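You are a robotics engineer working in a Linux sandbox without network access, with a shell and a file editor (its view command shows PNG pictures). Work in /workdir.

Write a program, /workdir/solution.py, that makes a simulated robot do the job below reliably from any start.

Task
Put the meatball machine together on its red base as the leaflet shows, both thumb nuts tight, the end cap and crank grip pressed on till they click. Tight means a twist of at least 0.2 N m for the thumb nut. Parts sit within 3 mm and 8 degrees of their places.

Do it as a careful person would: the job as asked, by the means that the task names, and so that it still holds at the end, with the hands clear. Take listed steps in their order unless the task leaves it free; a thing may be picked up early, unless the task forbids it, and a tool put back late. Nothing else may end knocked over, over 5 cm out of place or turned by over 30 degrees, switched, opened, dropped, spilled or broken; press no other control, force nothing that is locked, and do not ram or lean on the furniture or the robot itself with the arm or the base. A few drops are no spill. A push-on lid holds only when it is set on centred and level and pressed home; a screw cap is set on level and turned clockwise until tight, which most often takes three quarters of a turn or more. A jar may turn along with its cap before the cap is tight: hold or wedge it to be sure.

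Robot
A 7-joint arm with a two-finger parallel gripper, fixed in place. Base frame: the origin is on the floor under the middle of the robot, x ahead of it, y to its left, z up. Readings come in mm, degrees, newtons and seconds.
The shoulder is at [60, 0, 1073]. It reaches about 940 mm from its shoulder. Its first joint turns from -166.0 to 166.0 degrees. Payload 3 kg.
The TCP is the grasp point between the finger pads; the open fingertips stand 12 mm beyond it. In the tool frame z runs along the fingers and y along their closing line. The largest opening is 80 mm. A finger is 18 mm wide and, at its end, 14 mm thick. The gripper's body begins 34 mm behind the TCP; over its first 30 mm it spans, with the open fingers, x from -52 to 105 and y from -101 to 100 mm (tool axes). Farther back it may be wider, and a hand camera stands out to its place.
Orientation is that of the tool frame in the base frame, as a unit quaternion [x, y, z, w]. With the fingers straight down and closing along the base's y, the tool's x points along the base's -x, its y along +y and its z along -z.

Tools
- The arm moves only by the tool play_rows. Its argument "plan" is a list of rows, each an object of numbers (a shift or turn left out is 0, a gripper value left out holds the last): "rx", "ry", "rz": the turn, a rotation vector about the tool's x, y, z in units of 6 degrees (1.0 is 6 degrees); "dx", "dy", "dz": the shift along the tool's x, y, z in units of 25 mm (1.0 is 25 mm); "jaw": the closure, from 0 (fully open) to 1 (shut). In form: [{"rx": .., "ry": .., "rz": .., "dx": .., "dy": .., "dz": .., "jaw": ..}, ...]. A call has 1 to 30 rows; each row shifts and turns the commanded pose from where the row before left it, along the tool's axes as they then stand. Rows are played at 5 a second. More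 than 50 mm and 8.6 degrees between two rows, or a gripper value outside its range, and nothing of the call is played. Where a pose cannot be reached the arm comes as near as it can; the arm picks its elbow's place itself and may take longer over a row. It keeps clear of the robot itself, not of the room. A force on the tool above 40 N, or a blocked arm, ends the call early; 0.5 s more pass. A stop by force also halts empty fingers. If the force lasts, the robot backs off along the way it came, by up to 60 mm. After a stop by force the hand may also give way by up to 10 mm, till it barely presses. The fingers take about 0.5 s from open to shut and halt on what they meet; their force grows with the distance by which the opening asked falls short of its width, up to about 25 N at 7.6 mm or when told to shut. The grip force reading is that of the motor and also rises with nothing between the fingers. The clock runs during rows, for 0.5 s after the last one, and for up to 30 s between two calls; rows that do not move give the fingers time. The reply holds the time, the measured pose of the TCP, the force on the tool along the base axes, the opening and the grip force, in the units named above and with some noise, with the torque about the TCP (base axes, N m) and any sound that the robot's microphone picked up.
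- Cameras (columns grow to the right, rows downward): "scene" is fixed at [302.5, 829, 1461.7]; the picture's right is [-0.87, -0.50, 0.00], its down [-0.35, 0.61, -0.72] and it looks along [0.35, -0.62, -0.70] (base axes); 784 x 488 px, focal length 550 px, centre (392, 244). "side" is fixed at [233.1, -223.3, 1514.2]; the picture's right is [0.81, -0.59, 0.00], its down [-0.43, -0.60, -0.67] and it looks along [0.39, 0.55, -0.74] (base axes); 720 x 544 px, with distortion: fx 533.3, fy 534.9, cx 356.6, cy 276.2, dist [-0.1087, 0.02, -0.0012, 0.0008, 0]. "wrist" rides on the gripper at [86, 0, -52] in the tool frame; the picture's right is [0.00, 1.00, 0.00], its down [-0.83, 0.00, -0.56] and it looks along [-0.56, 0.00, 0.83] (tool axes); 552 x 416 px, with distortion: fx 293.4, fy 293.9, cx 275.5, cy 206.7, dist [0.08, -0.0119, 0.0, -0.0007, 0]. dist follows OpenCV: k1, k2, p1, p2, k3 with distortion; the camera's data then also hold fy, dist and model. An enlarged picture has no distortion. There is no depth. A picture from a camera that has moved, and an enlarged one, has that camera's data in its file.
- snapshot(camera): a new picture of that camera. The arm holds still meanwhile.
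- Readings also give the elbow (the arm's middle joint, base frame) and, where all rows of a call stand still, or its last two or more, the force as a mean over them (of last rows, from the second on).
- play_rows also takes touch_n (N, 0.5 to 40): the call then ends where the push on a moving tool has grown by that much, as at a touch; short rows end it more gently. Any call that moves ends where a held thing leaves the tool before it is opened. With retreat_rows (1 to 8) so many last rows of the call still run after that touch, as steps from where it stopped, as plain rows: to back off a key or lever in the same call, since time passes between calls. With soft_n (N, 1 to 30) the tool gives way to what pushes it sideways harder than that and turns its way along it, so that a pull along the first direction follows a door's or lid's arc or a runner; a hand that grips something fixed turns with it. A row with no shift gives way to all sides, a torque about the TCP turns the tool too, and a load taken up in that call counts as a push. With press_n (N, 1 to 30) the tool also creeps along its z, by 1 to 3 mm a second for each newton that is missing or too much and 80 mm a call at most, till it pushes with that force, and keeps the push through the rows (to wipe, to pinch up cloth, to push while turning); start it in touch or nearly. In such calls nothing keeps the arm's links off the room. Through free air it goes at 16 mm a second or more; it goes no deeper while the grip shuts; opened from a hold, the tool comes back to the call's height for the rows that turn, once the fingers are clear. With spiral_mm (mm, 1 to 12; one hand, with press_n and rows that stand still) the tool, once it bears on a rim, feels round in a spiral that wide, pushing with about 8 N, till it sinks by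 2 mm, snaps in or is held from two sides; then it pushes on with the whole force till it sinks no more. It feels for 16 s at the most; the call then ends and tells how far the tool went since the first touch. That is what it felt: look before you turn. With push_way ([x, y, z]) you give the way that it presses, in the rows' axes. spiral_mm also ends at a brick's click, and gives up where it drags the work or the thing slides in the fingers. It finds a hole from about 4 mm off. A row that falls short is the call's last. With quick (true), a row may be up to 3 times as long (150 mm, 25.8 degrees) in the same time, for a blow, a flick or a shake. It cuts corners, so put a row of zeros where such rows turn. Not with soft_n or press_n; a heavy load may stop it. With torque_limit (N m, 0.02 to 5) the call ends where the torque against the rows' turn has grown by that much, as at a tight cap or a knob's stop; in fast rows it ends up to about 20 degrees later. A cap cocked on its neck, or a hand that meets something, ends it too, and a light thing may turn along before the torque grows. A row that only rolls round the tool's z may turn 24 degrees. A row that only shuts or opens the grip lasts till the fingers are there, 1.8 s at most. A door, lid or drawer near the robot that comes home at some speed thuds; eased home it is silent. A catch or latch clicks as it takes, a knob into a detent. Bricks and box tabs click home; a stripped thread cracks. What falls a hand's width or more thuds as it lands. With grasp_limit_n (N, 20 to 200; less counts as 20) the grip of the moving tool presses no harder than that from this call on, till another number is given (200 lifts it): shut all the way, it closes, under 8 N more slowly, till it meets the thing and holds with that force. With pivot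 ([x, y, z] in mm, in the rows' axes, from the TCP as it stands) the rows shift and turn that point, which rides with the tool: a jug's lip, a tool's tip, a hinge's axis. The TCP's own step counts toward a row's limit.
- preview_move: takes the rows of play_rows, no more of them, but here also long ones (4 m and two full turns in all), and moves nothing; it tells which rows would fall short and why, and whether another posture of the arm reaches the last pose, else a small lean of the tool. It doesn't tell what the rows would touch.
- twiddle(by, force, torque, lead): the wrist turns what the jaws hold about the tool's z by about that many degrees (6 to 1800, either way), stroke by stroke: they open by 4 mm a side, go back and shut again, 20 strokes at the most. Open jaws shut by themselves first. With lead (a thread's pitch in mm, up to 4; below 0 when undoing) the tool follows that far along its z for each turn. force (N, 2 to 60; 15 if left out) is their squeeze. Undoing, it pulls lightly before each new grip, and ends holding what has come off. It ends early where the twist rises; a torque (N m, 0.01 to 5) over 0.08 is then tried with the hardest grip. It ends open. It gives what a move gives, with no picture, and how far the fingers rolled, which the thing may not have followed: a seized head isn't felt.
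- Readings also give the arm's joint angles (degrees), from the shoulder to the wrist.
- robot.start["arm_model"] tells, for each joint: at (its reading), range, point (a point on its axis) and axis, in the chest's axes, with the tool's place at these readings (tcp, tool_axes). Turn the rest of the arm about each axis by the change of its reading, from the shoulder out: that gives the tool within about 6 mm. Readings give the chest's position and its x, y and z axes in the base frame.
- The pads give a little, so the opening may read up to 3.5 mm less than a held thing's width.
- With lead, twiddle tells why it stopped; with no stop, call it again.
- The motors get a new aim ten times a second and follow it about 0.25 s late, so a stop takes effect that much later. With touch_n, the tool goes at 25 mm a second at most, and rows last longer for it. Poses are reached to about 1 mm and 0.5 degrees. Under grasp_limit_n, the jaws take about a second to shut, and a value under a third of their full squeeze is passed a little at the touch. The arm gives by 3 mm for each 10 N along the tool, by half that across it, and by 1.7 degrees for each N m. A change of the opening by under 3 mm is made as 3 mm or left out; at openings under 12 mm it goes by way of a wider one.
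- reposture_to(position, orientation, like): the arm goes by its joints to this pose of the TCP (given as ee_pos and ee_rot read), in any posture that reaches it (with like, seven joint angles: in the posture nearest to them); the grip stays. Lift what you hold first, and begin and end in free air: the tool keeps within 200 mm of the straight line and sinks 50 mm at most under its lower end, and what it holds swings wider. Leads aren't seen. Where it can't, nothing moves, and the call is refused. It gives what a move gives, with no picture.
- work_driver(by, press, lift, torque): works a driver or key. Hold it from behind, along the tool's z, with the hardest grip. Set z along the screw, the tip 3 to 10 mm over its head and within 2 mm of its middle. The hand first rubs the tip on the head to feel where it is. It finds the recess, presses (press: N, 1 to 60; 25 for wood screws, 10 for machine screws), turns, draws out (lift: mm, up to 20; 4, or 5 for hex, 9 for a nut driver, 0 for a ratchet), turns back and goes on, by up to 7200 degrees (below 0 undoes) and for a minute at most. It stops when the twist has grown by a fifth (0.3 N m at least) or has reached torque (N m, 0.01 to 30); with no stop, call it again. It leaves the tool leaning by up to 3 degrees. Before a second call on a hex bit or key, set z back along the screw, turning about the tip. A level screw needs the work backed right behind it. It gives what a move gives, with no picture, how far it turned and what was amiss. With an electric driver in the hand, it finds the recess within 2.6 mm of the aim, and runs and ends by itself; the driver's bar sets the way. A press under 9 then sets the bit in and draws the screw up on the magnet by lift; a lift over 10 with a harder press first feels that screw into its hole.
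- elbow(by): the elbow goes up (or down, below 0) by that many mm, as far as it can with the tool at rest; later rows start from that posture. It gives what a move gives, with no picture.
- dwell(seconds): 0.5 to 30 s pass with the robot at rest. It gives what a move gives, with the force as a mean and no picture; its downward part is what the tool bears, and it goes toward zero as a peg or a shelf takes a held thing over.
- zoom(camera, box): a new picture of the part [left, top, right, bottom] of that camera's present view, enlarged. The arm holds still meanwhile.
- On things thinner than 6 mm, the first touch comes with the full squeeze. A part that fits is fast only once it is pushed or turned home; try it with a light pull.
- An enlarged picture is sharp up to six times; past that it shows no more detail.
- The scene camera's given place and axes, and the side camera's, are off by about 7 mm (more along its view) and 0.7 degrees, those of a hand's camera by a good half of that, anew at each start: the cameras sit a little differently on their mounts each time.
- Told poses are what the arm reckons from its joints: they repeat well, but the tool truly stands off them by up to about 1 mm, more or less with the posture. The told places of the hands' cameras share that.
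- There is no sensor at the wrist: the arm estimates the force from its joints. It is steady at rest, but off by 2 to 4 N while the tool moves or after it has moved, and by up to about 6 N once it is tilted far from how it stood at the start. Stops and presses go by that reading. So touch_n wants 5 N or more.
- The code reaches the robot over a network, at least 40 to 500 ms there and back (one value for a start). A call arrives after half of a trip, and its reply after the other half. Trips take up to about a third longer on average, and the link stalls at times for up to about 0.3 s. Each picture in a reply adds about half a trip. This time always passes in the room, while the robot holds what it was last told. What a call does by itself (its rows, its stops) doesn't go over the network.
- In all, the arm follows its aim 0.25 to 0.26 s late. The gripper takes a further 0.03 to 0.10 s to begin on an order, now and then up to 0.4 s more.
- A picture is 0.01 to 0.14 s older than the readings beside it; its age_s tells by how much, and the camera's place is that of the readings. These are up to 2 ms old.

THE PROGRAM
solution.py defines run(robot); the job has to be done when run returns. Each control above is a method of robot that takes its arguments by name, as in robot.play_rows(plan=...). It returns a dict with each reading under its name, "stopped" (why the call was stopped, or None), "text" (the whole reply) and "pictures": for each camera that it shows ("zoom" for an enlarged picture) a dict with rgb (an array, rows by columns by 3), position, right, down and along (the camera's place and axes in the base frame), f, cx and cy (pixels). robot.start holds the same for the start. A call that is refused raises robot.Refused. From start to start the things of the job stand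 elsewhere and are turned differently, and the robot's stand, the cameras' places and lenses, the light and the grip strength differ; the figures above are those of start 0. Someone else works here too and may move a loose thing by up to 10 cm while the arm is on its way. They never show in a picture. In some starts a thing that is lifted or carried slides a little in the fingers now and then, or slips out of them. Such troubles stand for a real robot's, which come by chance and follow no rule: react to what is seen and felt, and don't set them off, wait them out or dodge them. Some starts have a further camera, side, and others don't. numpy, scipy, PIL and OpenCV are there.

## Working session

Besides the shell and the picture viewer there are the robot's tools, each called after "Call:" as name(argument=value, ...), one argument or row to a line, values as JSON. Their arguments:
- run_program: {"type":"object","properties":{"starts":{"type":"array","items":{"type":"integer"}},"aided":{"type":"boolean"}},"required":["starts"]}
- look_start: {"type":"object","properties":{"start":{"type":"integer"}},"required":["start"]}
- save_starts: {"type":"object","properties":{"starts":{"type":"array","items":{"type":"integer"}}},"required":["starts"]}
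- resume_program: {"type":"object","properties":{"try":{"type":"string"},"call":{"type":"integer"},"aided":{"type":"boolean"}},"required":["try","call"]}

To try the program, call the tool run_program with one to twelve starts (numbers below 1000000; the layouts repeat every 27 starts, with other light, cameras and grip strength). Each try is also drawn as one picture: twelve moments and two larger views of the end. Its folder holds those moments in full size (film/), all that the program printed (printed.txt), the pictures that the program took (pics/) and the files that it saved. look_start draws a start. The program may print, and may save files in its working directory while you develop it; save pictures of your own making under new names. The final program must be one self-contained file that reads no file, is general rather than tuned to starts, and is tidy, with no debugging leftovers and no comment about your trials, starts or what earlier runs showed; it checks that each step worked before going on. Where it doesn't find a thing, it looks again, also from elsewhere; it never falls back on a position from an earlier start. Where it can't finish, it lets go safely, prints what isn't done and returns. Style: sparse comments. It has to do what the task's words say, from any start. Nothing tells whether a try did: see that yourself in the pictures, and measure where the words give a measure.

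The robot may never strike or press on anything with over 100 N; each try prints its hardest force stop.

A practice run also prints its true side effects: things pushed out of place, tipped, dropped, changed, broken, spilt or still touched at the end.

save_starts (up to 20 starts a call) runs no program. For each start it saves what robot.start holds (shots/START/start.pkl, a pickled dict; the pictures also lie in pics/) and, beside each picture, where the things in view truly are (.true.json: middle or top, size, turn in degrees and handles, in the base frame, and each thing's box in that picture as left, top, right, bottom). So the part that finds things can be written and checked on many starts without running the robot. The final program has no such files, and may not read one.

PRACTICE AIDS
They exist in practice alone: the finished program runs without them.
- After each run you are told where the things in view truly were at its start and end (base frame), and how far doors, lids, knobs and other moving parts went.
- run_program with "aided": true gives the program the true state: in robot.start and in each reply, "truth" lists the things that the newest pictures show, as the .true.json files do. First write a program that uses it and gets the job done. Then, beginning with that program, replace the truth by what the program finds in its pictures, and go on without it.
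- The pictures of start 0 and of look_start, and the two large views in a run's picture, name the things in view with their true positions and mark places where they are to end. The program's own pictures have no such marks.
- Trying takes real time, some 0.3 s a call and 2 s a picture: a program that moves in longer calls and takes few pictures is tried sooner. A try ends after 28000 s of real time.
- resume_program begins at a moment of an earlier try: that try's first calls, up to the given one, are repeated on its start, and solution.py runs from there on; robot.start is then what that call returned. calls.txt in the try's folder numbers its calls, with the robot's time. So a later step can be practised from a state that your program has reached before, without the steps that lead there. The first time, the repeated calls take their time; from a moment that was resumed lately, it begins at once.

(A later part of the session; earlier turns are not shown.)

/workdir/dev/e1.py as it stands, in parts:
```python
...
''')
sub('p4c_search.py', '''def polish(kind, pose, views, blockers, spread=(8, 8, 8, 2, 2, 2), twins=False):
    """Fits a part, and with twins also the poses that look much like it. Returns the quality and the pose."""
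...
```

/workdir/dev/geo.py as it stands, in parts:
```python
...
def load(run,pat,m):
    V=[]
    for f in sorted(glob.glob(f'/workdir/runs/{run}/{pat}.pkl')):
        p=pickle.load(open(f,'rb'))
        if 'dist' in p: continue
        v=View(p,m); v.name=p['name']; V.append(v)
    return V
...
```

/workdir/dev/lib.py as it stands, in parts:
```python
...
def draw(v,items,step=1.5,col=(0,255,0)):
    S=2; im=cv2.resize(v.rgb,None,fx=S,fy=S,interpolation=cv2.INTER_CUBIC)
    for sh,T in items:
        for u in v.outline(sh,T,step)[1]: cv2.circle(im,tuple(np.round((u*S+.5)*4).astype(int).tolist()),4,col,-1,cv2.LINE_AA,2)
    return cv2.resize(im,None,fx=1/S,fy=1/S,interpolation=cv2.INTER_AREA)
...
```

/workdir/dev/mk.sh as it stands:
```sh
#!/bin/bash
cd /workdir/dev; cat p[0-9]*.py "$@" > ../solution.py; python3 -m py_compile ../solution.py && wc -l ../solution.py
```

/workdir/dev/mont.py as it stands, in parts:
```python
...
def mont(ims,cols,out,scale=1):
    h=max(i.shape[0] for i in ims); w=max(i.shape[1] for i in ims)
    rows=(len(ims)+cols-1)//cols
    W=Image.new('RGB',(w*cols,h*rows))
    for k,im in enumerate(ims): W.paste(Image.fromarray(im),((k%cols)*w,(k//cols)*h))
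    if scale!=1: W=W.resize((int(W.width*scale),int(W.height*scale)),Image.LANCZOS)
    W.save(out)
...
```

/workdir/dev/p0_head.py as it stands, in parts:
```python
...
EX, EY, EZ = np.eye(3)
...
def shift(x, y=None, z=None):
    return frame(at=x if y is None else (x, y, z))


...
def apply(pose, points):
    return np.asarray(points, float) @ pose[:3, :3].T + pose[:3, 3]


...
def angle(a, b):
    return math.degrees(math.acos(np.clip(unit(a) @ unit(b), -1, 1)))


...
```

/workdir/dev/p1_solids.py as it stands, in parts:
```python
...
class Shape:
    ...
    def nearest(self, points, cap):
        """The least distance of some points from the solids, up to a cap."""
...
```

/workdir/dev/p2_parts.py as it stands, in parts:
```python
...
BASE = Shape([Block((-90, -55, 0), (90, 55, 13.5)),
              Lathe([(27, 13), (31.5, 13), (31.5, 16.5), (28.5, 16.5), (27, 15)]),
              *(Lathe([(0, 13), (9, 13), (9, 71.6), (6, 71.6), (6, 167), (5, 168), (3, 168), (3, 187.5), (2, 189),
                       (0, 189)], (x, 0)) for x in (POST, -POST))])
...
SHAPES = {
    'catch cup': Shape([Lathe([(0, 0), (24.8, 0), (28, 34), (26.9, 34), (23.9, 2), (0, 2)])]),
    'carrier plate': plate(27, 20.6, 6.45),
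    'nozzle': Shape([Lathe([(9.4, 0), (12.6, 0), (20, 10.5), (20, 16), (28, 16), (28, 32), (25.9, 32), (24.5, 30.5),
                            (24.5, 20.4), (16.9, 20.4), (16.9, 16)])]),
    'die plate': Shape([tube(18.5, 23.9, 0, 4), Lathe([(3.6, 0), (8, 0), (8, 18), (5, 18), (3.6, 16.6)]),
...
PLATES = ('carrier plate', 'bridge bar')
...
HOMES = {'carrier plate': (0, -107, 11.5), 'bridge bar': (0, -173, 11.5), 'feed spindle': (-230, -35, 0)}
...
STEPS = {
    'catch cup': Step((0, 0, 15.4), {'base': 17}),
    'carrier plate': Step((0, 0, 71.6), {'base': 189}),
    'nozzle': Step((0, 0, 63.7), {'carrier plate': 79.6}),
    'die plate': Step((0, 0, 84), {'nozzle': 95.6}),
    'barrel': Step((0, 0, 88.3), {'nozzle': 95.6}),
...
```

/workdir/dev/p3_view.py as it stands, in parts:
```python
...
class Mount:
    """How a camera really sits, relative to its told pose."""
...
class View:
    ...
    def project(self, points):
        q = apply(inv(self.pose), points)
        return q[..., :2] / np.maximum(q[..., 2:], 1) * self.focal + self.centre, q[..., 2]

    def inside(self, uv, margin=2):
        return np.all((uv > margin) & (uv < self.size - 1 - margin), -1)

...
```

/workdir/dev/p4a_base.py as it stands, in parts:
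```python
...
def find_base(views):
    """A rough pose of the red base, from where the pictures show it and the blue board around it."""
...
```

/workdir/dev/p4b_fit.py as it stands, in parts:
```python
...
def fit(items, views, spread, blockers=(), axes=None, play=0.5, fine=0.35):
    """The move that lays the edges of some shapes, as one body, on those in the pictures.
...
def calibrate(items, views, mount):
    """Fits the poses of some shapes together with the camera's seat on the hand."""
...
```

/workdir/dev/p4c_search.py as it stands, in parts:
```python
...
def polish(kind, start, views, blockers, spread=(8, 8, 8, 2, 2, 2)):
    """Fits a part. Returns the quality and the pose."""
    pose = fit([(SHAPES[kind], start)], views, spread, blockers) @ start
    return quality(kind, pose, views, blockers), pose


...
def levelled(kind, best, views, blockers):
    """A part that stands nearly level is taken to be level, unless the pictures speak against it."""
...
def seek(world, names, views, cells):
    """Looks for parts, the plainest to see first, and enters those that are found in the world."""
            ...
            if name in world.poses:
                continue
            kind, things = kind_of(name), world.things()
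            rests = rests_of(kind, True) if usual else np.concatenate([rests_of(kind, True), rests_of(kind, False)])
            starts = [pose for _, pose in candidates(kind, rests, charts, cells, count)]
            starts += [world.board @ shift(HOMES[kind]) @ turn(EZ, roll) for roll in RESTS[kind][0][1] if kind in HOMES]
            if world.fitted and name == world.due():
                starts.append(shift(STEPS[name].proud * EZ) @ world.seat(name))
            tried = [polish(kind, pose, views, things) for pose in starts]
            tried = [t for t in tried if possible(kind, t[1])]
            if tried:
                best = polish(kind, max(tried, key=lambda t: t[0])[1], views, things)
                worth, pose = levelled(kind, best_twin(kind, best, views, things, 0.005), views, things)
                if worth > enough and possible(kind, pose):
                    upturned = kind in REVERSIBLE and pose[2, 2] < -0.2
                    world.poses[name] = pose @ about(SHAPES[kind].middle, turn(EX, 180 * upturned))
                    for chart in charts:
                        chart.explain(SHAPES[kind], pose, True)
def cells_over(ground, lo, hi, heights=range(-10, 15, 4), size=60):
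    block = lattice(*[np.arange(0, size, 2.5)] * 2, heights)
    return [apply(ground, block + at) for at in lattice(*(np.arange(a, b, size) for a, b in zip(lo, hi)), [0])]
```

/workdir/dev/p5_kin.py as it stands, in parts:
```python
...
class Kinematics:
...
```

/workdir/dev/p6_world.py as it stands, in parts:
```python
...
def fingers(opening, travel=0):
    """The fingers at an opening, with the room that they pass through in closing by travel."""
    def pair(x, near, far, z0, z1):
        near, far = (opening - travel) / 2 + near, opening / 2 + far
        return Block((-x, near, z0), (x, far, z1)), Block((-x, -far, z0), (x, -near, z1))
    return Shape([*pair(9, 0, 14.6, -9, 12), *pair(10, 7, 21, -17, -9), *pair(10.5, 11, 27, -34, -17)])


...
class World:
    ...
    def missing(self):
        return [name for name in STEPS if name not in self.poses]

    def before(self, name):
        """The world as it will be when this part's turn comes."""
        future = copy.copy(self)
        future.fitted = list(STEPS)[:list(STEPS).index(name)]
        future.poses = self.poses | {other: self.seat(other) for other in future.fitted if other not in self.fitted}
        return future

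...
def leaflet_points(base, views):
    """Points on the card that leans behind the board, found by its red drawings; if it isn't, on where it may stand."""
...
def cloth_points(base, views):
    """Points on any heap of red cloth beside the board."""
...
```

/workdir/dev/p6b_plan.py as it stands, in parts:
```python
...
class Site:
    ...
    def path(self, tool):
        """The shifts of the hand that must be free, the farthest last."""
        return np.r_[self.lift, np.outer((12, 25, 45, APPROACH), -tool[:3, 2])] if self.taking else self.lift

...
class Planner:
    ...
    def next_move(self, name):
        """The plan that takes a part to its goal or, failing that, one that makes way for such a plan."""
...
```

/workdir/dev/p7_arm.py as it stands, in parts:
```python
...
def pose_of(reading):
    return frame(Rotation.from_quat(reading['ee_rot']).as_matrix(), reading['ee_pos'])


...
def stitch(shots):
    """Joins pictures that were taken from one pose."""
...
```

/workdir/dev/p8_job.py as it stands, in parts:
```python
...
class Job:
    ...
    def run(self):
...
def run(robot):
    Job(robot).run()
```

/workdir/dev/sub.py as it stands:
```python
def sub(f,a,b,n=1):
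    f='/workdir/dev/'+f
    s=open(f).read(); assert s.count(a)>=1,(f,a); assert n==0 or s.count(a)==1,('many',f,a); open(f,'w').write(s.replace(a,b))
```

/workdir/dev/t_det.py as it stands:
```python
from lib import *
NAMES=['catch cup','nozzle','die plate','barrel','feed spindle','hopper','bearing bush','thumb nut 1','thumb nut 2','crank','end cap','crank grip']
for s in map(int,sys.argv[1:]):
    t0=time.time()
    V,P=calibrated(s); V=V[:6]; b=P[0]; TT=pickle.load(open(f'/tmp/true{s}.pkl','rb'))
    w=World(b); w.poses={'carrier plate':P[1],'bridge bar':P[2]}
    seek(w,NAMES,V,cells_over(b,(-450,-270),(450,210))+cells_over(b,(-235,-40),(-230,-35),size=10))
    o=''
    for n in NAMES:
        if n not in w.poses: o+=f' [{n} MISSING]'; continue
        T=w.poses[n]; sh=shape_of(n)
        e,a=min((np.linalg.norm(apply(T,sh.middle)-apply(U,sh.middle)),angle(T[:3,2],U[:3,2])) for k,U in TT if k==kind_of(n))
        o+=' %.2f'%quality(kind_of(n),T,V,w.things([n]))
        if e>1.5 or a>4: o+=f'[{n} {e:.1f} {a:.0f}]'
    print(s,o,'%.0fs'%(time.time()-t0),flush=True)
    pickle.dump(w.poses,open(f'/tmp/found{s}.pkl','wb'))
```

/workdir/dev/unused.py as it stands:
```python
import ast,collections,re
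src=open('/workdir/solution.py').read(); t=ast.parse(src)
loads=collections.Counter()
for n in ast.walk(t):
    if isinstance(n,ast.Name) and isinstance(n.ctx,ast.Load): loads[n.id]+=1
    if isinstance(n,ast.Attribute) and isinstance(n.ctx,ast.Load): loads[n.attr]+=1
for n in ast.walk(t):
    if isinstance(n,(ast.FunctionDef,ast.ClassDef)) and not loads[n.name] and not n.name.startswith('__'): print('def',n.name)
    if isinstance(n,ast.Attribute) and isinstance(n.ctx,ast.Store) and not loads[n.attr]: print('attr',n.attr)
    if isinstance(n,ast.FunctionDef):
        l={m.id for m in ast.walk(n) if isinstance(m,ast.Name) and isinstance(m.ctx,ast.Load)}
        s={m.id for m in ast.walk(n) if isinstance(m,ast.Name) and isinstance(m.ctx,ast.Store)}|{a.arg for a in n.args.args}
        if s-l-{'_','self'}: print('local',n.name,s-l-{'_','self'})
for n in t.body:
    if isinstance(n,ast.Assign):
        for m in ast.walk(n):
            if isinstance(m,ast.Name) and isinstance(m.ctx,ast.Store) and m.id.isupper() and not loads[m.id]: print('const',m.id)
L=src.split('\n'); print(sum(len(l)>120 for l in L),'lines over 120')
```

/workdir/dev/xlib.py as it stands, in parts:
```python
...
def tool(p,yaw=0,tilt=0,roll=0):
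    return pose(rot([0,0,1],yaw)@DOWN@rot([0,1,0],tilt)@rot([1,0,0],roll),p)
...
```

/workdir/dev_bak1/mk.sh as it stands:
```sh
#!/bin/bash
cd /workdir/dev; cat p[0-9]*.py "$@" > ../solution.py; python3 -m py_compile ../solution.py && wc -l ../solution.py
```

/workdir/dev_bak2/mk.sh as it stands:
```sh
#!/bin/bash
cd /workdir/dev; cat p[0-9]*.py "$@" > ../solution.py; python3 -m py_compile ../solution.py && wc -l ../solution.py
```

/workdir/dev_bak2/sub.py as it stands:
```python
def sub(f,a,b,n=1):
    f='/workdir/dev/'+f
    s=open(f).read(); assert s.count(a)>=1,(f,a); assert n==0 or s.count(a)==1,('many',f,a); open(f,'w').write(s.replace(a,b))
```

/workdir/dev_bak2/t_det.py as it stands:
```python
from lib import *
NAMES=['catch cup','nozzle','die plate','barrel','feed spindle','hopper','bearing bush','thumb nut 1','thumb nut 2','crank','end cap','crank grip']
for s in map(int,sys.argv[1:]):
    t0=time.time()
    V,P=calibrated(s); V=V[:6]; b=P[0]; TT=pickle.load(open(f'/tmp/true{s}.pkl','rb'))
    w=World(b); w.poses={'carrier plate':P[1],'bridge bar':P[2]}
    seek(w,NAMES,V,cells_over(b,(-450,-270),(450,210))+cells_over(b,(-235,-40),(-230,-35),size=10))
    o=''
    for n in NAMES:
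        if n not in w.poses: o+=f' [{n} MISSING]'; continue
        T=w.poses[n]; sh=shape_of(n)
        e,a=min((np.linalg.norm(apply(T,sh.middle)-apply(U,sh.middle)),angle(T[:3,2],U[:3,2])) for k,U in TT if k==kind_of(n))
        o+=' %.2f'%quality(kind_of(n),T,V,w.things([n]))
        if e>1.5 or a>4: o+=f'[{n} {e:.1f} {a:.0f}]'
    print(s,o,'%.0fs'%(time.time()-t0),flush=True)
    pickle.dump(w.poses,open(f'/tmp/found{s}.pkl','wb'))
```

```bash
cd /workdir/dev; python3 - <<'EOF'
import sys; sys.path.insert(0,'/workdir/dev')
from sub import sub
sub('p4c_search.py','''            tried = [polish(kind, pose, views, things) for pose in starts]
''','''            tried = [levelled(kind, polish(kind, pose, views, things), views, things) for pose in starts]
''')
EOF
(timeout 575 python3 t_det.py 0 2 4 6 8 > /tmp/o1.txt 2>&1 & timeout 575 python3 t_det.py 1 9 10 11 12 > /tmp/o2.txt 2>&1; wait); cat /tmp/o1.txt /tmp/o2.txt; cp /tmp/foundbak/* /tmp/
```

```text
0  0.46 0.58 0.52 0.53 0.50 0.59 0.62 0.62 0.59 0.52[crank 1.8 0] 0.48 0.51 73s
2  0.52 0.57 0.58 0.57 0.58 0.64 0.66 0.63 0.62 0.52[crank 1.8 2] 0.72 0.63 72s
4  0.48 0.59 0.56 0.52 0.53 0.62 0.55 0.61 0.60 0.55[crank 1.9 0] 0.62 0.56 73s
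6  0.53 0.61 0.60 0.57 0.47 0.65 0.58 0.65 0.62 0.55[crank 1.8 1] 0.69 0.64 67s
8  0.52 0.55 0.60 0.58 0.55 0.63 0.53 0.61 0.59 0.55[crank 2.0 0] 0.69 0.59 79s
1  0.57 0.66 0.59 0.59 0.50 0.67 0.60 0.63 0.63 0.54[crank 1.9 1] 0.75 0.66 72s
9  0.55 0.61 0.62 0.58 0.63 0.65 0.57 0.62 0.59 0.56[crank 2.0 1] 0.73 0.57 82s
10  0.51 0.62 0.60 0.53 0.59 0.64 0.55 0.61 0.59 0.56[crank 1.9 1] 0.71 0.59 82s
11  0.51 0.61 0.58 0.57 0.52 0.66 0.59 0.62 0.60 0.52[crank 2.0 1] 0.70 0.51 78s
12  0.51 0.60 0.60 0.59 0.53 0.64 0.55 0.64 0.62 0.53 0.70 0.60 66s
```

```bash
cd /workdir/dev; ./mk.sh; python3 unused.py; grep -n -i -E "truth|pickle|open\(|debug|Dev\b" ../solution.py; cp ../solution.py /workdir/dev/final_v1.txt; md5sum ../solution.py
```

```text
2378 ../solution.py
0 lines over 120
8dabb3301da52b2cdf4adedf7baaaccb  ../solution.py
```

Call:
run_program(
  starts=[14,15,16,17],
)

```text
start 14: the program ran to its end; ended at 1017 s after 633 calls; force stops 1, the hardest at 51 N; side effects: none; picture: runs/027_start14/film.png
truly, at the start (base frame, mm): catch cup middle [438.0, 300.0, 767.0], turned 153.0 degrees; carrier plate middle [518.0, 160.0, 766.0], turned -90.0 degrees; nozzle middle [480.0, 391.0, 768.0], turned -89.0 degrees; die plate middle [406.0, 479.0, 749.0], turned 75.0 degrees; barrel middle [622.0, 468.0, 776.0], turned -49.0 degrees; feed spindle middle [491.0, 360.0, 788.0], turned 55.0 degrees; hopper middle [706.0, 341.0, 765.0], turned -161.0 degrees; bridge bar middle [452.0, 160.0, 766.0], turned -90.0 degrees; bearing bush middle [508.0, -63.0, 762.0], turned 57.0 degrees; crank middle [640.0, -33.0, 767.0], turned -176.0 degrees; thumb nut middle [737.0, -78.0, 757.0], turned -42.0 degrees; thumb nut middle [712.0,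 37.0, 757.0], turned 55.0 degrees; end cap middle [480.0, -140.0, 758.0], turned -90.0 degrees; crank grip middle [460.0, 18.0, 761.0], turned -63.0 degrees
truly, at the end (base frame, mm): catch cup middle [625.0, 160.0, 783.0], turned -103.0 degrees; carrier plate middle [625.0, 160.0, 826.0], turned -90.0 degrees; nozzle middle [626.0, 160.0, 830.0], turned 145.0 degrees; die plate middle [626.0, 160.0, 844.0], turned 88.0 degrees; barrel middle [627.0, 160.0, 865.0], turned -4.0 degrees; feed spindle middle [626.0, 160.0, 904.0], turned -89.0 degrees; hopper middle [627.0, 160.0, 898.0], turned -155.0 degrees; bridge bar middle [625.0, 160.0, 922.0], turned -90.0 degrees; bearing bush middle [626.0, 160.0, 931.0], turned 176.0 degrees; crank middle [627.0, 127.0, 959.0], turned -88.0 degrees; thumb nut middle [625.0, 226.0, 933.0], turned 143.0 degrees; thumb nut middle [625.0, 94.0, 933.0], turned 67.0 degrees; end cap middle [626.0, 160.0, 963.0], turned -91.0 degrees; crank grip middle [628.0, 94.0, 971.0], turned 19.0 degrees; machine base middle [625.0, 160.0, 844.0], turned -90.0 degrees; blue work board middle [590.0, 160.0, 760.0], turned -90.0 degrees
The machine is put together.

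start 15: the program ran to its end; ended at 351 s after 260 calls; force stops 0; side effects: none; picture: runs/027_start15/film.png
truly, at the start (base frame, mm): catch cup middle [146.0, 562.0, 767.0], turned -166.0 degrees; carrier plate middle [324.0, 479.0, 766.0], turned -45.0 degrees; nozzle middle [221.0, 757.0, 766.0], turned 37.0 degrees; die plate middle [162.0, 682.0, 759.0], turned 105.0 degrees; barrel middle [419.0, 690.0, 776.0], turned -125.0 degrees; feed spindle middle [139.0, 855.0, 755.0], turned -32.0 degrees; hopper middle [315.0, 711.0, 765.0], turned -45.0 degrees; bridge bar middle [277.0, 433.0, 766.0], turned -45.0 degrees; bearing bush middle [495.0, 296.0, 762.0], turned -100.0 degrees; crank middle [566.0, 436.0, 767.0], turned 52.0 degrees; thumb nut middle [501.0, 368.0, 757.0], turned 6.0 degrees; thumb nut middle [561.0, 536.0, 757.0], turned -142.0 degrees; end cap middle [538.0, 275.0, 758.0], turned -92.0 degrees; crank grip middle [497.0, 449.0, 761.0], turned -29.0 degrees
truly, at the end (base frame, mm): catch cup middle [399.0, 555.0, 783.0], turned 103.0 degrees; carrier plate middle [399.0, 555.0, 826.0], turned -45.0 degrees; nozzle middle [400.0, 556.0, 830.0], turned 77.0 degrees; die plate middle [400.0, 556.0, 844.0], turned -133.0 degrees; barrel middle [400.0, 556.0, 865.0], turned -154.0 degrees; feed spindle middle [139.0, 855.0, 755.0], turned -32.0 degrees; hopper middle [315.0, 711.0, 765.0], turned -45.0 degrees; bridge bar middle [277.0, 433.0, 766.0], turned -45.0 degrees; bearing bush middle [495.0, 296.0, 762.0], turned -100.0 degrees; crank middle [566.0, 436.0, 767.0], turned 52.0 degrees; thumb nut middle [501.0, 368.0, 757.0], turned 6.0 degrees; thumb nut middle [561.0, 536.0, 757.0], turned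 -142.0 degrees; end cap middle [538.0, 275.0, 758.0], turned -92.0 degrees; crank grip middle [497.0, 449.0, 761.0], turned -29.0 degrees; red t-shirt middle [29.0, 880.0, 784.0], its own corners (two of the hem, then the upper outer ends) [[102.0, 820.0, 742.0], [8.0, 874.0, 742.0], [176.0, 915.0, 752.0], [35.0, 789.0, 741.0]], the middle of its top edge [-27.0, 981.0, 745.0], 12% lying open
feed spindle: no way was found to take the feed spindle
feed spindle: no way was found to take the feed spindle
feed spindle: no way was found to take the feed spindle
feed spindle: no way was found to take the feed spindle
feed spindle: no way was found to take the feed spindle
Stopped: the feed spindle couldn't be fitted.
Not fitted: feed spindle, hopper, bridge bar, bearing bush, thumb nut 1, thumb nut 2, crank, end cap, crank grip.

start 16: the program ran to its end; ended at 1072 s after 651 calls; force stops 0; side effects: none; picture: runs/027_start16/film.png
truly, at the start (base frame, mm): catch cup middle [186.0, 603.0, 767.0], turned -101.0 degrees; carrier plate middle [324.0, 550.0, 766.0], turned -45.0 degrees; nozzle middle [131.0, 807.0, 766.0], turned -45.0 degrees; die plate middle [151.0, 730.0, 759.0], turned -60.0 degrees; barrel middle [262.0, 700.0, 776.0], turned -45.0 degrees; feed spindle middle [249.0, 780.0, 765.0], turned 179.0 degrees; hopper middle [317.0, 781.0, 765.0], turned -43.0 degrees; bridge bar middle [277.0, 503.0, 766.0], turned -45.0 degrees; bearing bush middle [332.0, 381.0, 752.0], turned 135.0 degrees; crank middle [412.0, 388.0, 767.0], turned 33.0 degrees; thumb nut middle [574.0, 561.0, 757.0], turned -39.0 degrees; thumb nut middle [453.0, 479.0, 757.0], turned -32.0 degrees; end cap middle [509.0, 311.0, 758.0], turned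 -45.0 degrees; crank grip middle [631.0, 453.0, 761.0], turned 62.0 degrees; machine base middle [400.0, 626.0, 844.0], turned -45.0 degrees; blue work board middle [375.0, 601.0, 760.0], turned -45.0 degrees
truly, at the end (base frame, mm): catch cup middle [399.0, 625.0, 783.0], turned -117.0 degrees; carrier plate middle [399.0, 625.0, 826.0], turned -45.0 degrees; nozzle middle [399.0, 625.0, 830.0], turned 29.0 degrees; die plate middle [398.0, 626.0, 844.0], turned -139.0 degrees; barrel middle [398.0, 626.0, 865.0], turned -64.0 degrees; feed spindle middle [399.0, 625.0, 904.0], turned -46.0 degrees; hopper middle [398.0, 627.0, 898.0], turned -3.0 degrees; bridge bar middle [399.0, 625.0, 922.0], turned -45.0 degrees; bearing bush middle [399.0, 625.0, 931.0], turned -3.0 degrees; crank middle [422.0, 602.0, 959.0], turned -46.0 degrees; thumb nut middle [353.0, 671.0, 933.0], turned -27.0 degrees; thumb nut middle [446.0, 578.0, 933.0], turned -52.0 degrees; end cap middle [399.0, 625.0, 963.0], turned -159.0 degrees; crank grip middle [445.0, 578.0, 971.0], turned -81.0 degrees; machine base middle [399.0, 624.0, 844.0], turned -45.0 degrees; blue work board middle [375.0, 601.0, 760.0], turned -45.0 degrees
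bridge bar: the bridge bar slipped out of the fingers
The machine is put together.

start 17: the program ran to its end; ended at 1196 s after 684 calls; force stops 0; side effects: none; picture: runs/027_start17/film.png
truly, at the start (base frame, mm): catch cup middle [158.0, 561.0, 762.0], turned 160.0 degrees; carrier plate middle [359.0, 515.0, 766.0], turned -45.0 degrees; nozzle middle [460.0, 709.0, 766.0], turned -129.0 degrees; die plate middle [124.0, 694.0, 766.0], turned 23.0 degrees; barrel middle [291.0, 651.0, 776.0], turned 38.0 degrees; feed spindle middle [207.0, 691.0, 765.0], turned -23.0 degrees; hopper middle [340.0, 794.0, 765.0], turned -133.0 degrees; bridge bar middle [313.0, 468.0, 766.0], turned -45.0 degrees; bearing bush middle [657.0, 441.0, 762.0], turned 172.0 degrees; crank middle [647.0, 515.0, 767.0], turned 36.0 degrees; thumb nut middle [512.0, 416.0, 757.0], turned -63.0 degrees; thumb nut middle [583.0, 461.0, 757.0], turned -58.0 degrees; end cap middle [561.0, 298.0, 758.0], turned 136.0 degrees; crank grip middle [454.0, 337.0, 761.0], turned -38.0 degrees; blue work board middle [410.0, 566.0, 760.0], turned -45.0 degrees
truly, at the end (base frame, mm): catch cup middle [434.0, 590.0, 783.0], turned 71.0 degrees; carrier plate middle [434.0, 590.0, 826.0], turned -44.0 degrees; nozzle middle [434.0, 590.0, 830.0], turned 24.0 degrees; die plate middle [434.0, 591.0, 844.0], turned 43.0 degrees; barrel middle [435.0, 590.0, 865.0], turned 168.0 degrees; feed spindle middle [434.0, 591.0, 904.0], turned -46.0 degrees; hopper middle [434.0, 590.0, 898.0], turned -3.0 degrees; bridge bar middle [434.0, 591.0, 922.0], turned -45.0 degrees; bearing bush middle [434.0, 591.0, 931.0], turned -165.0 degrees; crank middle [457.0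, 567.0, 959.0], turned -46.0 degrees; thumb nut middle [481.0, 544.0, 933.0], turned -95.0 degrees; thumb nut middle [387.0, 636.0, 933.0], turned 20.0 degrees; end cap middle [435.0, 590.0, 963.0], turned 168.0 degrees; crank grip middle [480.0, 543.0, 971.0], turned -15.0 degrees; machine base middle [434.0, 590.0, 844.0], turned -44.0 degrees; blue work board middle [410.0, 566.0, 760.0], turned -45.0 degrees
feed spindle: the feed spindle has swung in the fingers
The machine is put together.
```

```bash
cd /workdir; ls runs/027_start15 runs/027_start15/film; ls runs/027_start15/pics | wc -l; ls runs/027_start15/pics | head -12; head -c 1500 runs/027_start15/calls.txt; grep -n -i -E "force on the tool|40 N|blocked" runs/027_start14/calls.txt | grep -v "as much as was asked" | cut -c1-300 | head
```

```text
runs/027_start15:
calls.txt
film
film.png
pics
printed.txt
solution.py

runs/027_start15/film:
00_0s.png
01_21s.png
02_73s.png
03_88s.png
04_105s.png
05_130s.png
06_156s.png
07_187s.png
08_227s.png
09_252s.png
10_301s.png
11_351s.png
276
000_scene.json
000_scene.png
000_side.json
000_side.png
000_wrist.json
000_wrist.png
002_zoom.json
002_zoom.png
003_zoom.json
003_zoom.png
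004_zoom.json
004_zoom.png
1 3.8 s reposture_to
2 3.8 s zoom
3 3.9 s zoom
4 4.0 s zoom
5 4.0 s zoom
6 10.0 s reposture_to
7 10.0 s zoom
8 10.1 s zoom
9 10.2 s zoom
10 10.3 s zoom
11 12.9 s reposture_to
12 13.0 s zoom
13 13.1 s zoom
14 13.1 s zoom
15 13.2 s zoom
16 14.8 s reposture_to
17 14.9 s zoom
18 14.9 s zoom
19 15.0 s zoom
20 15.1 s zoom
21 18.2 s reposture_to
22 18.3 s zoom
23 18.3 s zoom
24 18.4 s zoom
25 18.5 s zoom
26 21.2 s reposture_to
27 21.3 s zoom
28 21.4 s zoom
29 21.4 s zoom
30 21.5 s zoom
31 28.9 s reposture_to
32 29.0 s zoom
33 29.1 s zoom
34 29.1 s zoom
35 29.2 s zoom
36 32.5 s reposture_to
37 33.6 s reposture_to
38 33.6 s zoom
39 33.7 s zoom
40 33.8 s zoom
41 33.9 s zoom
42 37.5 s reposture_to
43 38.7 s reposture_to
44 38.8 s zoom
45 38.8 s zoom
46 38.9 s zoom
47 39.0 s zoom
48 40.1 s reposture_to
49 41.9 s reposture_to
50 41.9 s zoom
51 42.0 s zoom
52 42.1 s zoom
53 42.2 s zoom
54 73.1 s play_rows
55 74.3 s reposture_to
56 76.6 s reposture_to
57 77.5 s reposture_to
58 77.6 s zoom
59 80.8 s play_rows
60 80.8 s zoom
61 81.7 s play_rows
62 84.1 s play_rows
63 85.6 s play_rows
64 88.1 s play_rows
65 88.2 s zoom
66 90.9 s reposture_to
67 92.4 s reposture_to
68 92.4 s zoom
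69 93.3 s play_rows
70 99.9 s play_rows
71 101.6 s play_rows
72 102.4 s play_rows
73 103.2 s play_rows
74 103.2 s zoom
75 105.4 s play_rows
76 106.3 s play_rows
77 112.9 s play_rows
78 115.1 s play_rows
79 115.1 s zoom
80 116.9 s play_rows
81 118.0 s reposture_to
82 122.2 s reposture_to
83 123.3 s reposture_to
84 123.4
```

View /workdir/runs/027_start15/film.png

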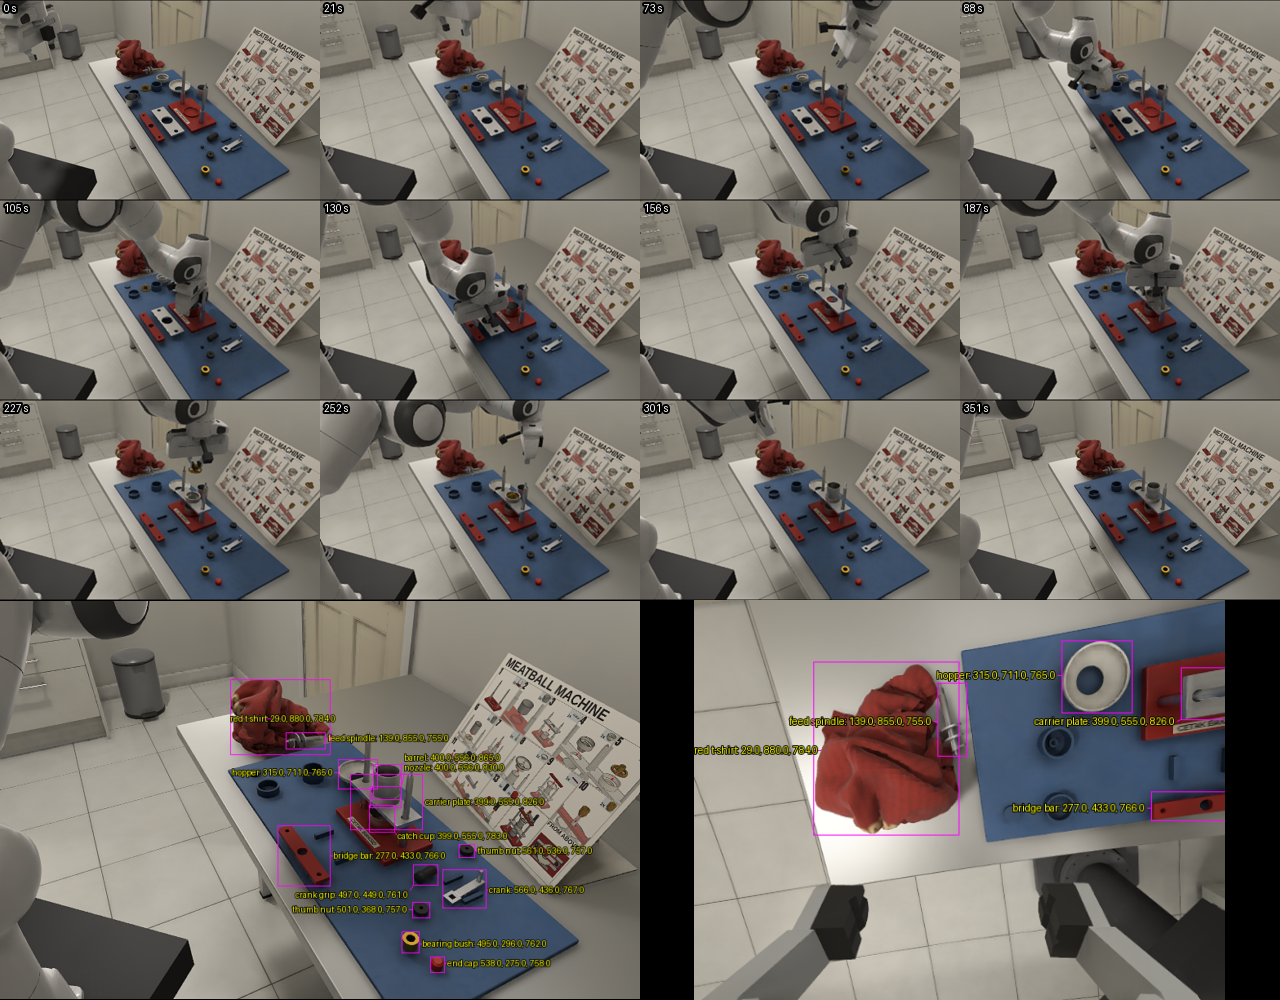

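Call:
save_starts(
  starts=[14,15,16,17],
)

```text
shots/14: start.pkl, pics/000_scene.true.json, pics/000_wrist.true.json, pics/000_side.true.json
shots/15: start.pkl, pics/000_scene.true.json, pics/000_wrist.true.json, pics/000_side.true.json
shots/16: start.pkl, pics/000_scene.true.json, pics/000_wrist.true.json, pics/000_side.true.json
shots/17: start.pkl, pics/000_scene.true.json, pics/000_wrist.true.json, pics/000_side.true.json
```

```bash
cd /workdir; cat runs/027_start15/pics/002_zoom.json; echo; tail -62 runs/027_start14/calls.txt | awk '{printf "%s:%s(%.1f) ", $1, substr($4,1,4), $2-p; p=$2}'; echo; cat runs/027_start14/printed.txt
```

```text
{"position": [32.6, 530.6, 1179.5], "right": [0.104, 0.9108, 0.3996], "down": [0.9002, -0.2571, 0.3517], "along": [0.4231, 0.3231, -0.8465], "f": 575.7, "cx": 514.3, "cy": 391.1, "age_s": 0.112}
569:play(912.8) 570:zoom(0.1) 571:play(1.4) 572:repo(2.6) 573:repo(1.0) 574:zoom(0.1) 575:play(2.6) 576:play(1.4) 577:play(2.6) 578:play(2.6) 579:play(2.5) 580:play(1.0) 581:play(2.0) 582:zoom(0.1) 583:play(13.5) 584:repo(1.2) 585:repo(3.6) 586:repo(3.7) 587:repo(1.9) 588:zoom(0.1) 589:play(3.1) 590:zoom(0.1) 591:play(0.9) 592:play(2.3) 593:play(1.0) 594:play(2.6) 595:zoom(0.0) 596:repo(2.2) 597:repo(1.4) 598:repo(1.3) 599:repo(1.8) 600:repo(1.9) 601:repo(3.5) 602:repo(1.0) 603:zoom(0.0) 604:play(1.3) 605:zoom(0.1) 606:play(1.4) 607:zoom(0.0) 608:play(2.4) 609:play(1.4) 610:play(1.6) 611:play(0.9) 612:play(2.4) 613:zoom(0.1) 614:play(1.3) 615:repo(1.3) 616:repo(2.4) 617:repo(0.9) 618:zoom(0.1) 619:play(2.6) 620:play(1.5) 621:play(2.6) 622:play(2.6) 623:play(2.6) 624:play(0.9) 625:play(2.0) 626:zoom(0.1) 627:dwel(1.5) 628:play(0.9) 629:play(1.4) 630:repo(1.1) 
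The machine is put together.
```

```bash
cd /workdir; head -570 runs/027_start14/calls.txt | awk '{c=substr($4,1,1); if (c=="z") printf "z "; else printf "%s%s%.1f ", ($1%20==0? "["$1"]":""), c, $2-p; p=$2}' | fold -w 230; echo
cat >> dev/lib.py <<'EOF'
def shots_of(run,mount):
    """the views of a run without the wrapper: {last call: View}"""
    from PIL import Image
    S=pickle.load(open(f'/workdir/shots/{run.split("start")[1]}/start.pkl','rb'))
    cam=inv(pose_of(S))@View(S['pictures']['wrist'],Mount()).told
    groups=[]
    for f in sorted(glob.glob(f'/workdir/runs/{run}/pics/*_zoom.json')):
        n=int(os.path.basename(f).split('_')[0]); d=json.load(open(f)); d['rgb']=np.array(Image.open(f[:-4]+'png').convert('RGB'))
        if groups and groups[-1][0]==n-1: groups[-1][0]=n; groups[-1][1].append(d)
        else: groups.append([n,[d]])
    out={}
    for n,g in groups:
        v=View(g[0] if len(g)==1 else stitch(g),mount); v.tool=v.told@inv(cam); v.blockers=[(fingers(80),v.tool)]; out[n]=v
    return S,out
def world_of(run):
    f=f'/tmp/world_{run}.pkl'; m=Mount(); S,V=shots_of(run,m); L=list(V.values()); wide,close=L[:6],L[6:10]
    if not os.path.exists(f):
        lm=lambda b:[(BASE,b)]+[(SHAPES[k],b@shift(HOMES[k])) for k in PLATES]
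        b=find_base(wide); b=fit(lm(b),wide,(0.3,0.3,2,6,6,1),play=2,fine=1)@b; b=calibrate(lm(b),wide+close,m)[0]
        w=World(b); seek(w,STEPS,wide,cells_over(b,(-450,-270),(450,210))); pickle.dump((b,w.poses,m.fix),open(f,'wb'))
    b,poses,m.fix=pickle.load(open(f,'rb')); w=World(b); w.poses=poses
    w.clutter=np.r_[cloth_points(b,wide),leaflet_points(b,wide)]
    return w,Kinematics(S),V
EOF
cat > /tmp/e4.py <<'EOF'
import sys; sys.path.insert(0,'/workdir/dev')
from lib import *
w,K,V=world_of('027_start15'); b=w.base; print(list(V)); print(w.missing())
T=w.poses['feed spindle']; print(apply(inv(b)@T,[(0,0,0),(0,0,120)]), apply(T,[(0,0,0),(0,0,120)]))
L=list(V.values()); cl=cloth_points(b,L[:6]); print(len(cl), 'cloth gap', SHAPES['feed spindle'].nearest(apply(inv(T),cl),50))
ims=[]
for v in (L[0],L[1],L[-1],L[-3]):
    im=draw(v,[(SHAPES['feed spindle'],T)])
    for u,p in zip(v.project(cl)[0],cl):
        if v.inside(u) and p[2]<760: cv2.circle(im,tuple(np.round(u).astype(int).tolist()),1,(0,255,255),-1)
    c=v.project(apply(T,(0,0,60)))[0].astype(int); x0,y0=np.clip(c-(200,150),0,np.array(im.shape[1::-1])-(400,300))
    ims.append(cv2.resize(im[y0:y0+300,x0:x0+400],None,fx=1.5,fy=1.5,interpolation=cv2.INTER_CUBIC))
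mont(ims,2,'/tmp/a.png')
w1=w.before('feed spindle')
for label,c in (('all',w.clutter),('no cloth',w.clutter[len(cl):])):
    w1.clutter=c; p=Planner(w1,K).next_move('feed spindle')
    print(label, p and (p.name,p.final,p.cost,p.grip.width,angle(p.pick.tool[:3,2],-EZ),apply(inv(T),p.pick.tool[:3,3])))
EOF
python3 /tmp/e4.py
```

```text
r5.1 z z z z r3.1 z z z z r2.9 z z z z r1.8 z z z z r3.6 z z z z r2.1 z z z z r7.5 z z z z r2.7 z z z z r3.0 r0.9 z z z z r2.2 r1.3 z z z z r32.5 z z z z r2.6 z z z z r1.8 z z z z r1.7 z z z z p24.6 r2.7 z p3.2 z p0.9 p2.2 [80]p1.
5 p2.7 z r1.6 r6.3 r0.9 z p0.9 p6.6 p1.7 p0.8 z p2.4 p1.0 p6.5 p2.2 z p1.8 r1.1 r4.2 [100]r1.2 z p3.4 z p1.0 p2.2 p0.9 p2.8 z r1.9 r1.4 z p1.1 z p2.0 p5.9 p1.9 p1.0 p6.0 z [120]p6.7 r1.3 r4.3 z p3.5 z p1.0 p2.2 p0.9 p2.6 z r2.0 r3
.0 r1.7 z p2.9 p1.6 p1.0 p3.1 z [140]p3.2 r1.9 r2.6 r1.1 z p3.4 z p0.9 p2.2 p1.5 p2.7 z r1.4 r3.1 r1.1 z p1.0 p5.4 z p2.1 [160]p2.3 p1.0 p6.4 z p5.8 r1.0 r2.0 z p3.4 z p1.0 p2.2 p0.9 p2.8 z r3.1 r1.9 z p1.0 p4.6 z p2.1 p1.8 p1.0 p
5.4 z p1.6 r2.1 r2.6 z p3.3 z p1.0 p2.1 p1.5 p2.6 z r2.9 r1.3 z [200]p1.0 p4.6 p0.7 z p2.2 p1.1 p1.4 p5.5 z p3.5 r1.1 r2.0 r1.4 z p3.4 z p1.0 p2.7 p1.0 p2.5 z r2.6 r5.1 r1.0 z p1.0 p3.0 z p2.2 p2.2 p1.8 p0.8 p5.0 z p3.8 r1.4 r2.8 
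z p3.3 z [240]p0.9 p0.7 p2.4 p0.9 p2.8 z r2.6 r1.3 z p1.1 p3.9 z p1.3 z p2.3 p1.4 p1.4 p4.6 z p4.5 [260]r1.3 r1.5 z p3.2 z p0.9 p0.8 p0.8 p2.4 p0.9 p2.6 z r2.3 r1.9 z p1.1 p1.2 z p2.4 p1.5 [280]p1.0 p1.5 p1.6 p1.4 p3.2 z p2.1 r1.1
 r2.1 r1.2 z p4.4 z p1.0 p2.1 p1.0 p2.6 z r1.5 r3.2 [300]r1.2 z p1.3 z p2.5 p2.8 p1.1 p2.0 p1.1 p3.0 z p6.7 r1.3 r2.0 z p4.2 z p0.9 p2.4 p1.0 [320]p2.5 z r1.8 r1.1 z p2.9 p1.6 p1.3 p3.4 z p2.5 r4.4 r1.0 z p4.2 z p0.9 p0.8 p2.3 p1.
0 [340]p2.6 z r1.4 r2.4 r1.8 z p1.1 p2.0 z p2.3 p1.2 p0.9 p2.6 z p1.2 r2.9 r1.0 z p3.6 p3.2 [360]p1.0 p3.1 p1.4 p0.8 p3.2 p0.9 p5.2 p1.2 p0.8 p3.1 p1.0 p4.1 p1.4 p0.7 p3.2 p1.0 p1.6 p0.9 p0.8 p1.2 [380]p0.9 p3.7 p1.2 p0.8 p3.1 p1.
0 p5.2 p1.0 p0.9 p3.2 p1.0 p3.1 p1.3 p0.8 p3.1 p1.0 p5.3 p1.0 p0.8 p3.3 [400]p1.0 p1.0 p1.0 p0.8 p0.9 p1.0 p0.9 p1.0 p0.7 p0.8 p1.2 p0.8 p2.0 p1.0 p2.5 z p1.6 r1.0 r1.7 z [420]p4.2 z p0.9 p2.2 p1.0 p2.5 z r5.4 r1.4 z p1.2 p1.9 z p
2.4 p1.4 p1.0 p2.6 z p1.2 r1.1 z p3.7 p2.4 p1.0 p3.1 p1.4 p0.8 p3.2 p0.9 p3.6 p1.0 p0.7 p3.2 p1.2 p3.6 p0.9 p0.8 p3.2 p0.9 p3.2 [460]p1.0 p0.7 p3.2 p1.0 p2.9 p1.3 p0.8 p1.9 p1.2 p1.6 p0.9 p0.8 p1.2 p0.9 p3.6 p1.4 p0.8 p2.9 p1.0 p3
.0 [480]p1.3 p0.7 p3.0 p1.0 p2.6 p0.8 p0.8 p2.5 p1.0 p1.1 p1.0 p0.8 p1.0 p1.0 p0.8 p0.8 p0.8 p0.7 p1.0 p0.9 [500]p2.1 p0.9 p2.4 z p1.6 r1.1 r5.1 r1.0 z p1.7 z p1.4 p2.2 p1.0 p1.7 p0.8 p1.6 z p1.6 p2.1 [520]p1.0 p0.8 p0.9 p1.6 z p1
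.5 p0.8 r2.3 r1.5 z p3.3 z p1.0 p2.1 p1.0 p2.6 z r2.9 r3.0 z [540]p1.4 z p2.6 p1.2 p1.6 p0.9 p2.2 z p2.0 r1.3 r2.2 z p3.9 z p0.9 p2.1 p1.0 p2.8 z r1.7 [560]r2.8 r1.9 z p1.2 p1.4 z p2.5 p1.4 p0.9 p2.0 z 
[5, 11, 16, 20, 22, 27, 33, 39, 45, 52, 58, 64, 67, 73, 76, 84, 91, 97, 99, 105, 109, 111, 119, 123, 126, 131, 135, 138, 144, 149, 151, 157, 161, 165, 168, 174, 180, 182, 187, 191, 195, 201, 207, 212, 218, 223, 229, 234, 239, 245, 251, 256, 261, 266, 273, 278, 283, 288]
[]
[[-390.33  -31.21   14.36]
 [-401.83   86.24   -7.39]] [[100.87 811.15 765.63]
 [175.7  902.47 744.14]]
692 cloth gap 4.5979538611671105
all ('feed spindle', False, np.float64(13.167477631823646), 51, 19.315420733510795, array([ 3.63, -6.58, 26.59]))
no cloth ('feed spindle', False, np.float64(8.936889791736606), 39.2, 31.296454998154015, array([ 3.97, -6.87, 31.4 ]))
```

```bash
cd /workdir; sed -i "s/if groups and groups\[-1\]\[0\]==n-1:/if groups and np.linalg.norm(np.subtract(groups[-1][1][0]['position'],d['position']))<0.7 and np.linalg.norm(np.subtract(groups[-1][1][0]['along'],d['along']))<0.005:/" dev/lib.py; rm /tmp/world_*; python3 /tmp/e4.py
```

```text
[5, 11, 16, 19, 22, 27, 33, 39, 45, 52, 58, 64, 67, 73, 76, 84, 91, 97, 99, 105, 109, 111, 119, 123, 126, 131, 135, 138, 144, 149, 151, 157, 161, 165, 168, 174, 180, 182, 187, 191, 195, 201, 207, 212, 218, 223, 229, 234, 239, 245, 251, 256, 261, 266, 273, 276, 278, 283, 288]
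[]
[[-390.31  -30.97   14.46]
 [-401.81   86.45   -7.46]] [[101.06 811.3  765.71]
 [175.86 902.6  744.05]]
692 cloth gap 4.597140378736274
all None
no cloth ('feed spindle', False, np.float64(9.114374850872846), 39.2, 19.94816026461411, array([ 4.03, -6.98, 25.46]))
```

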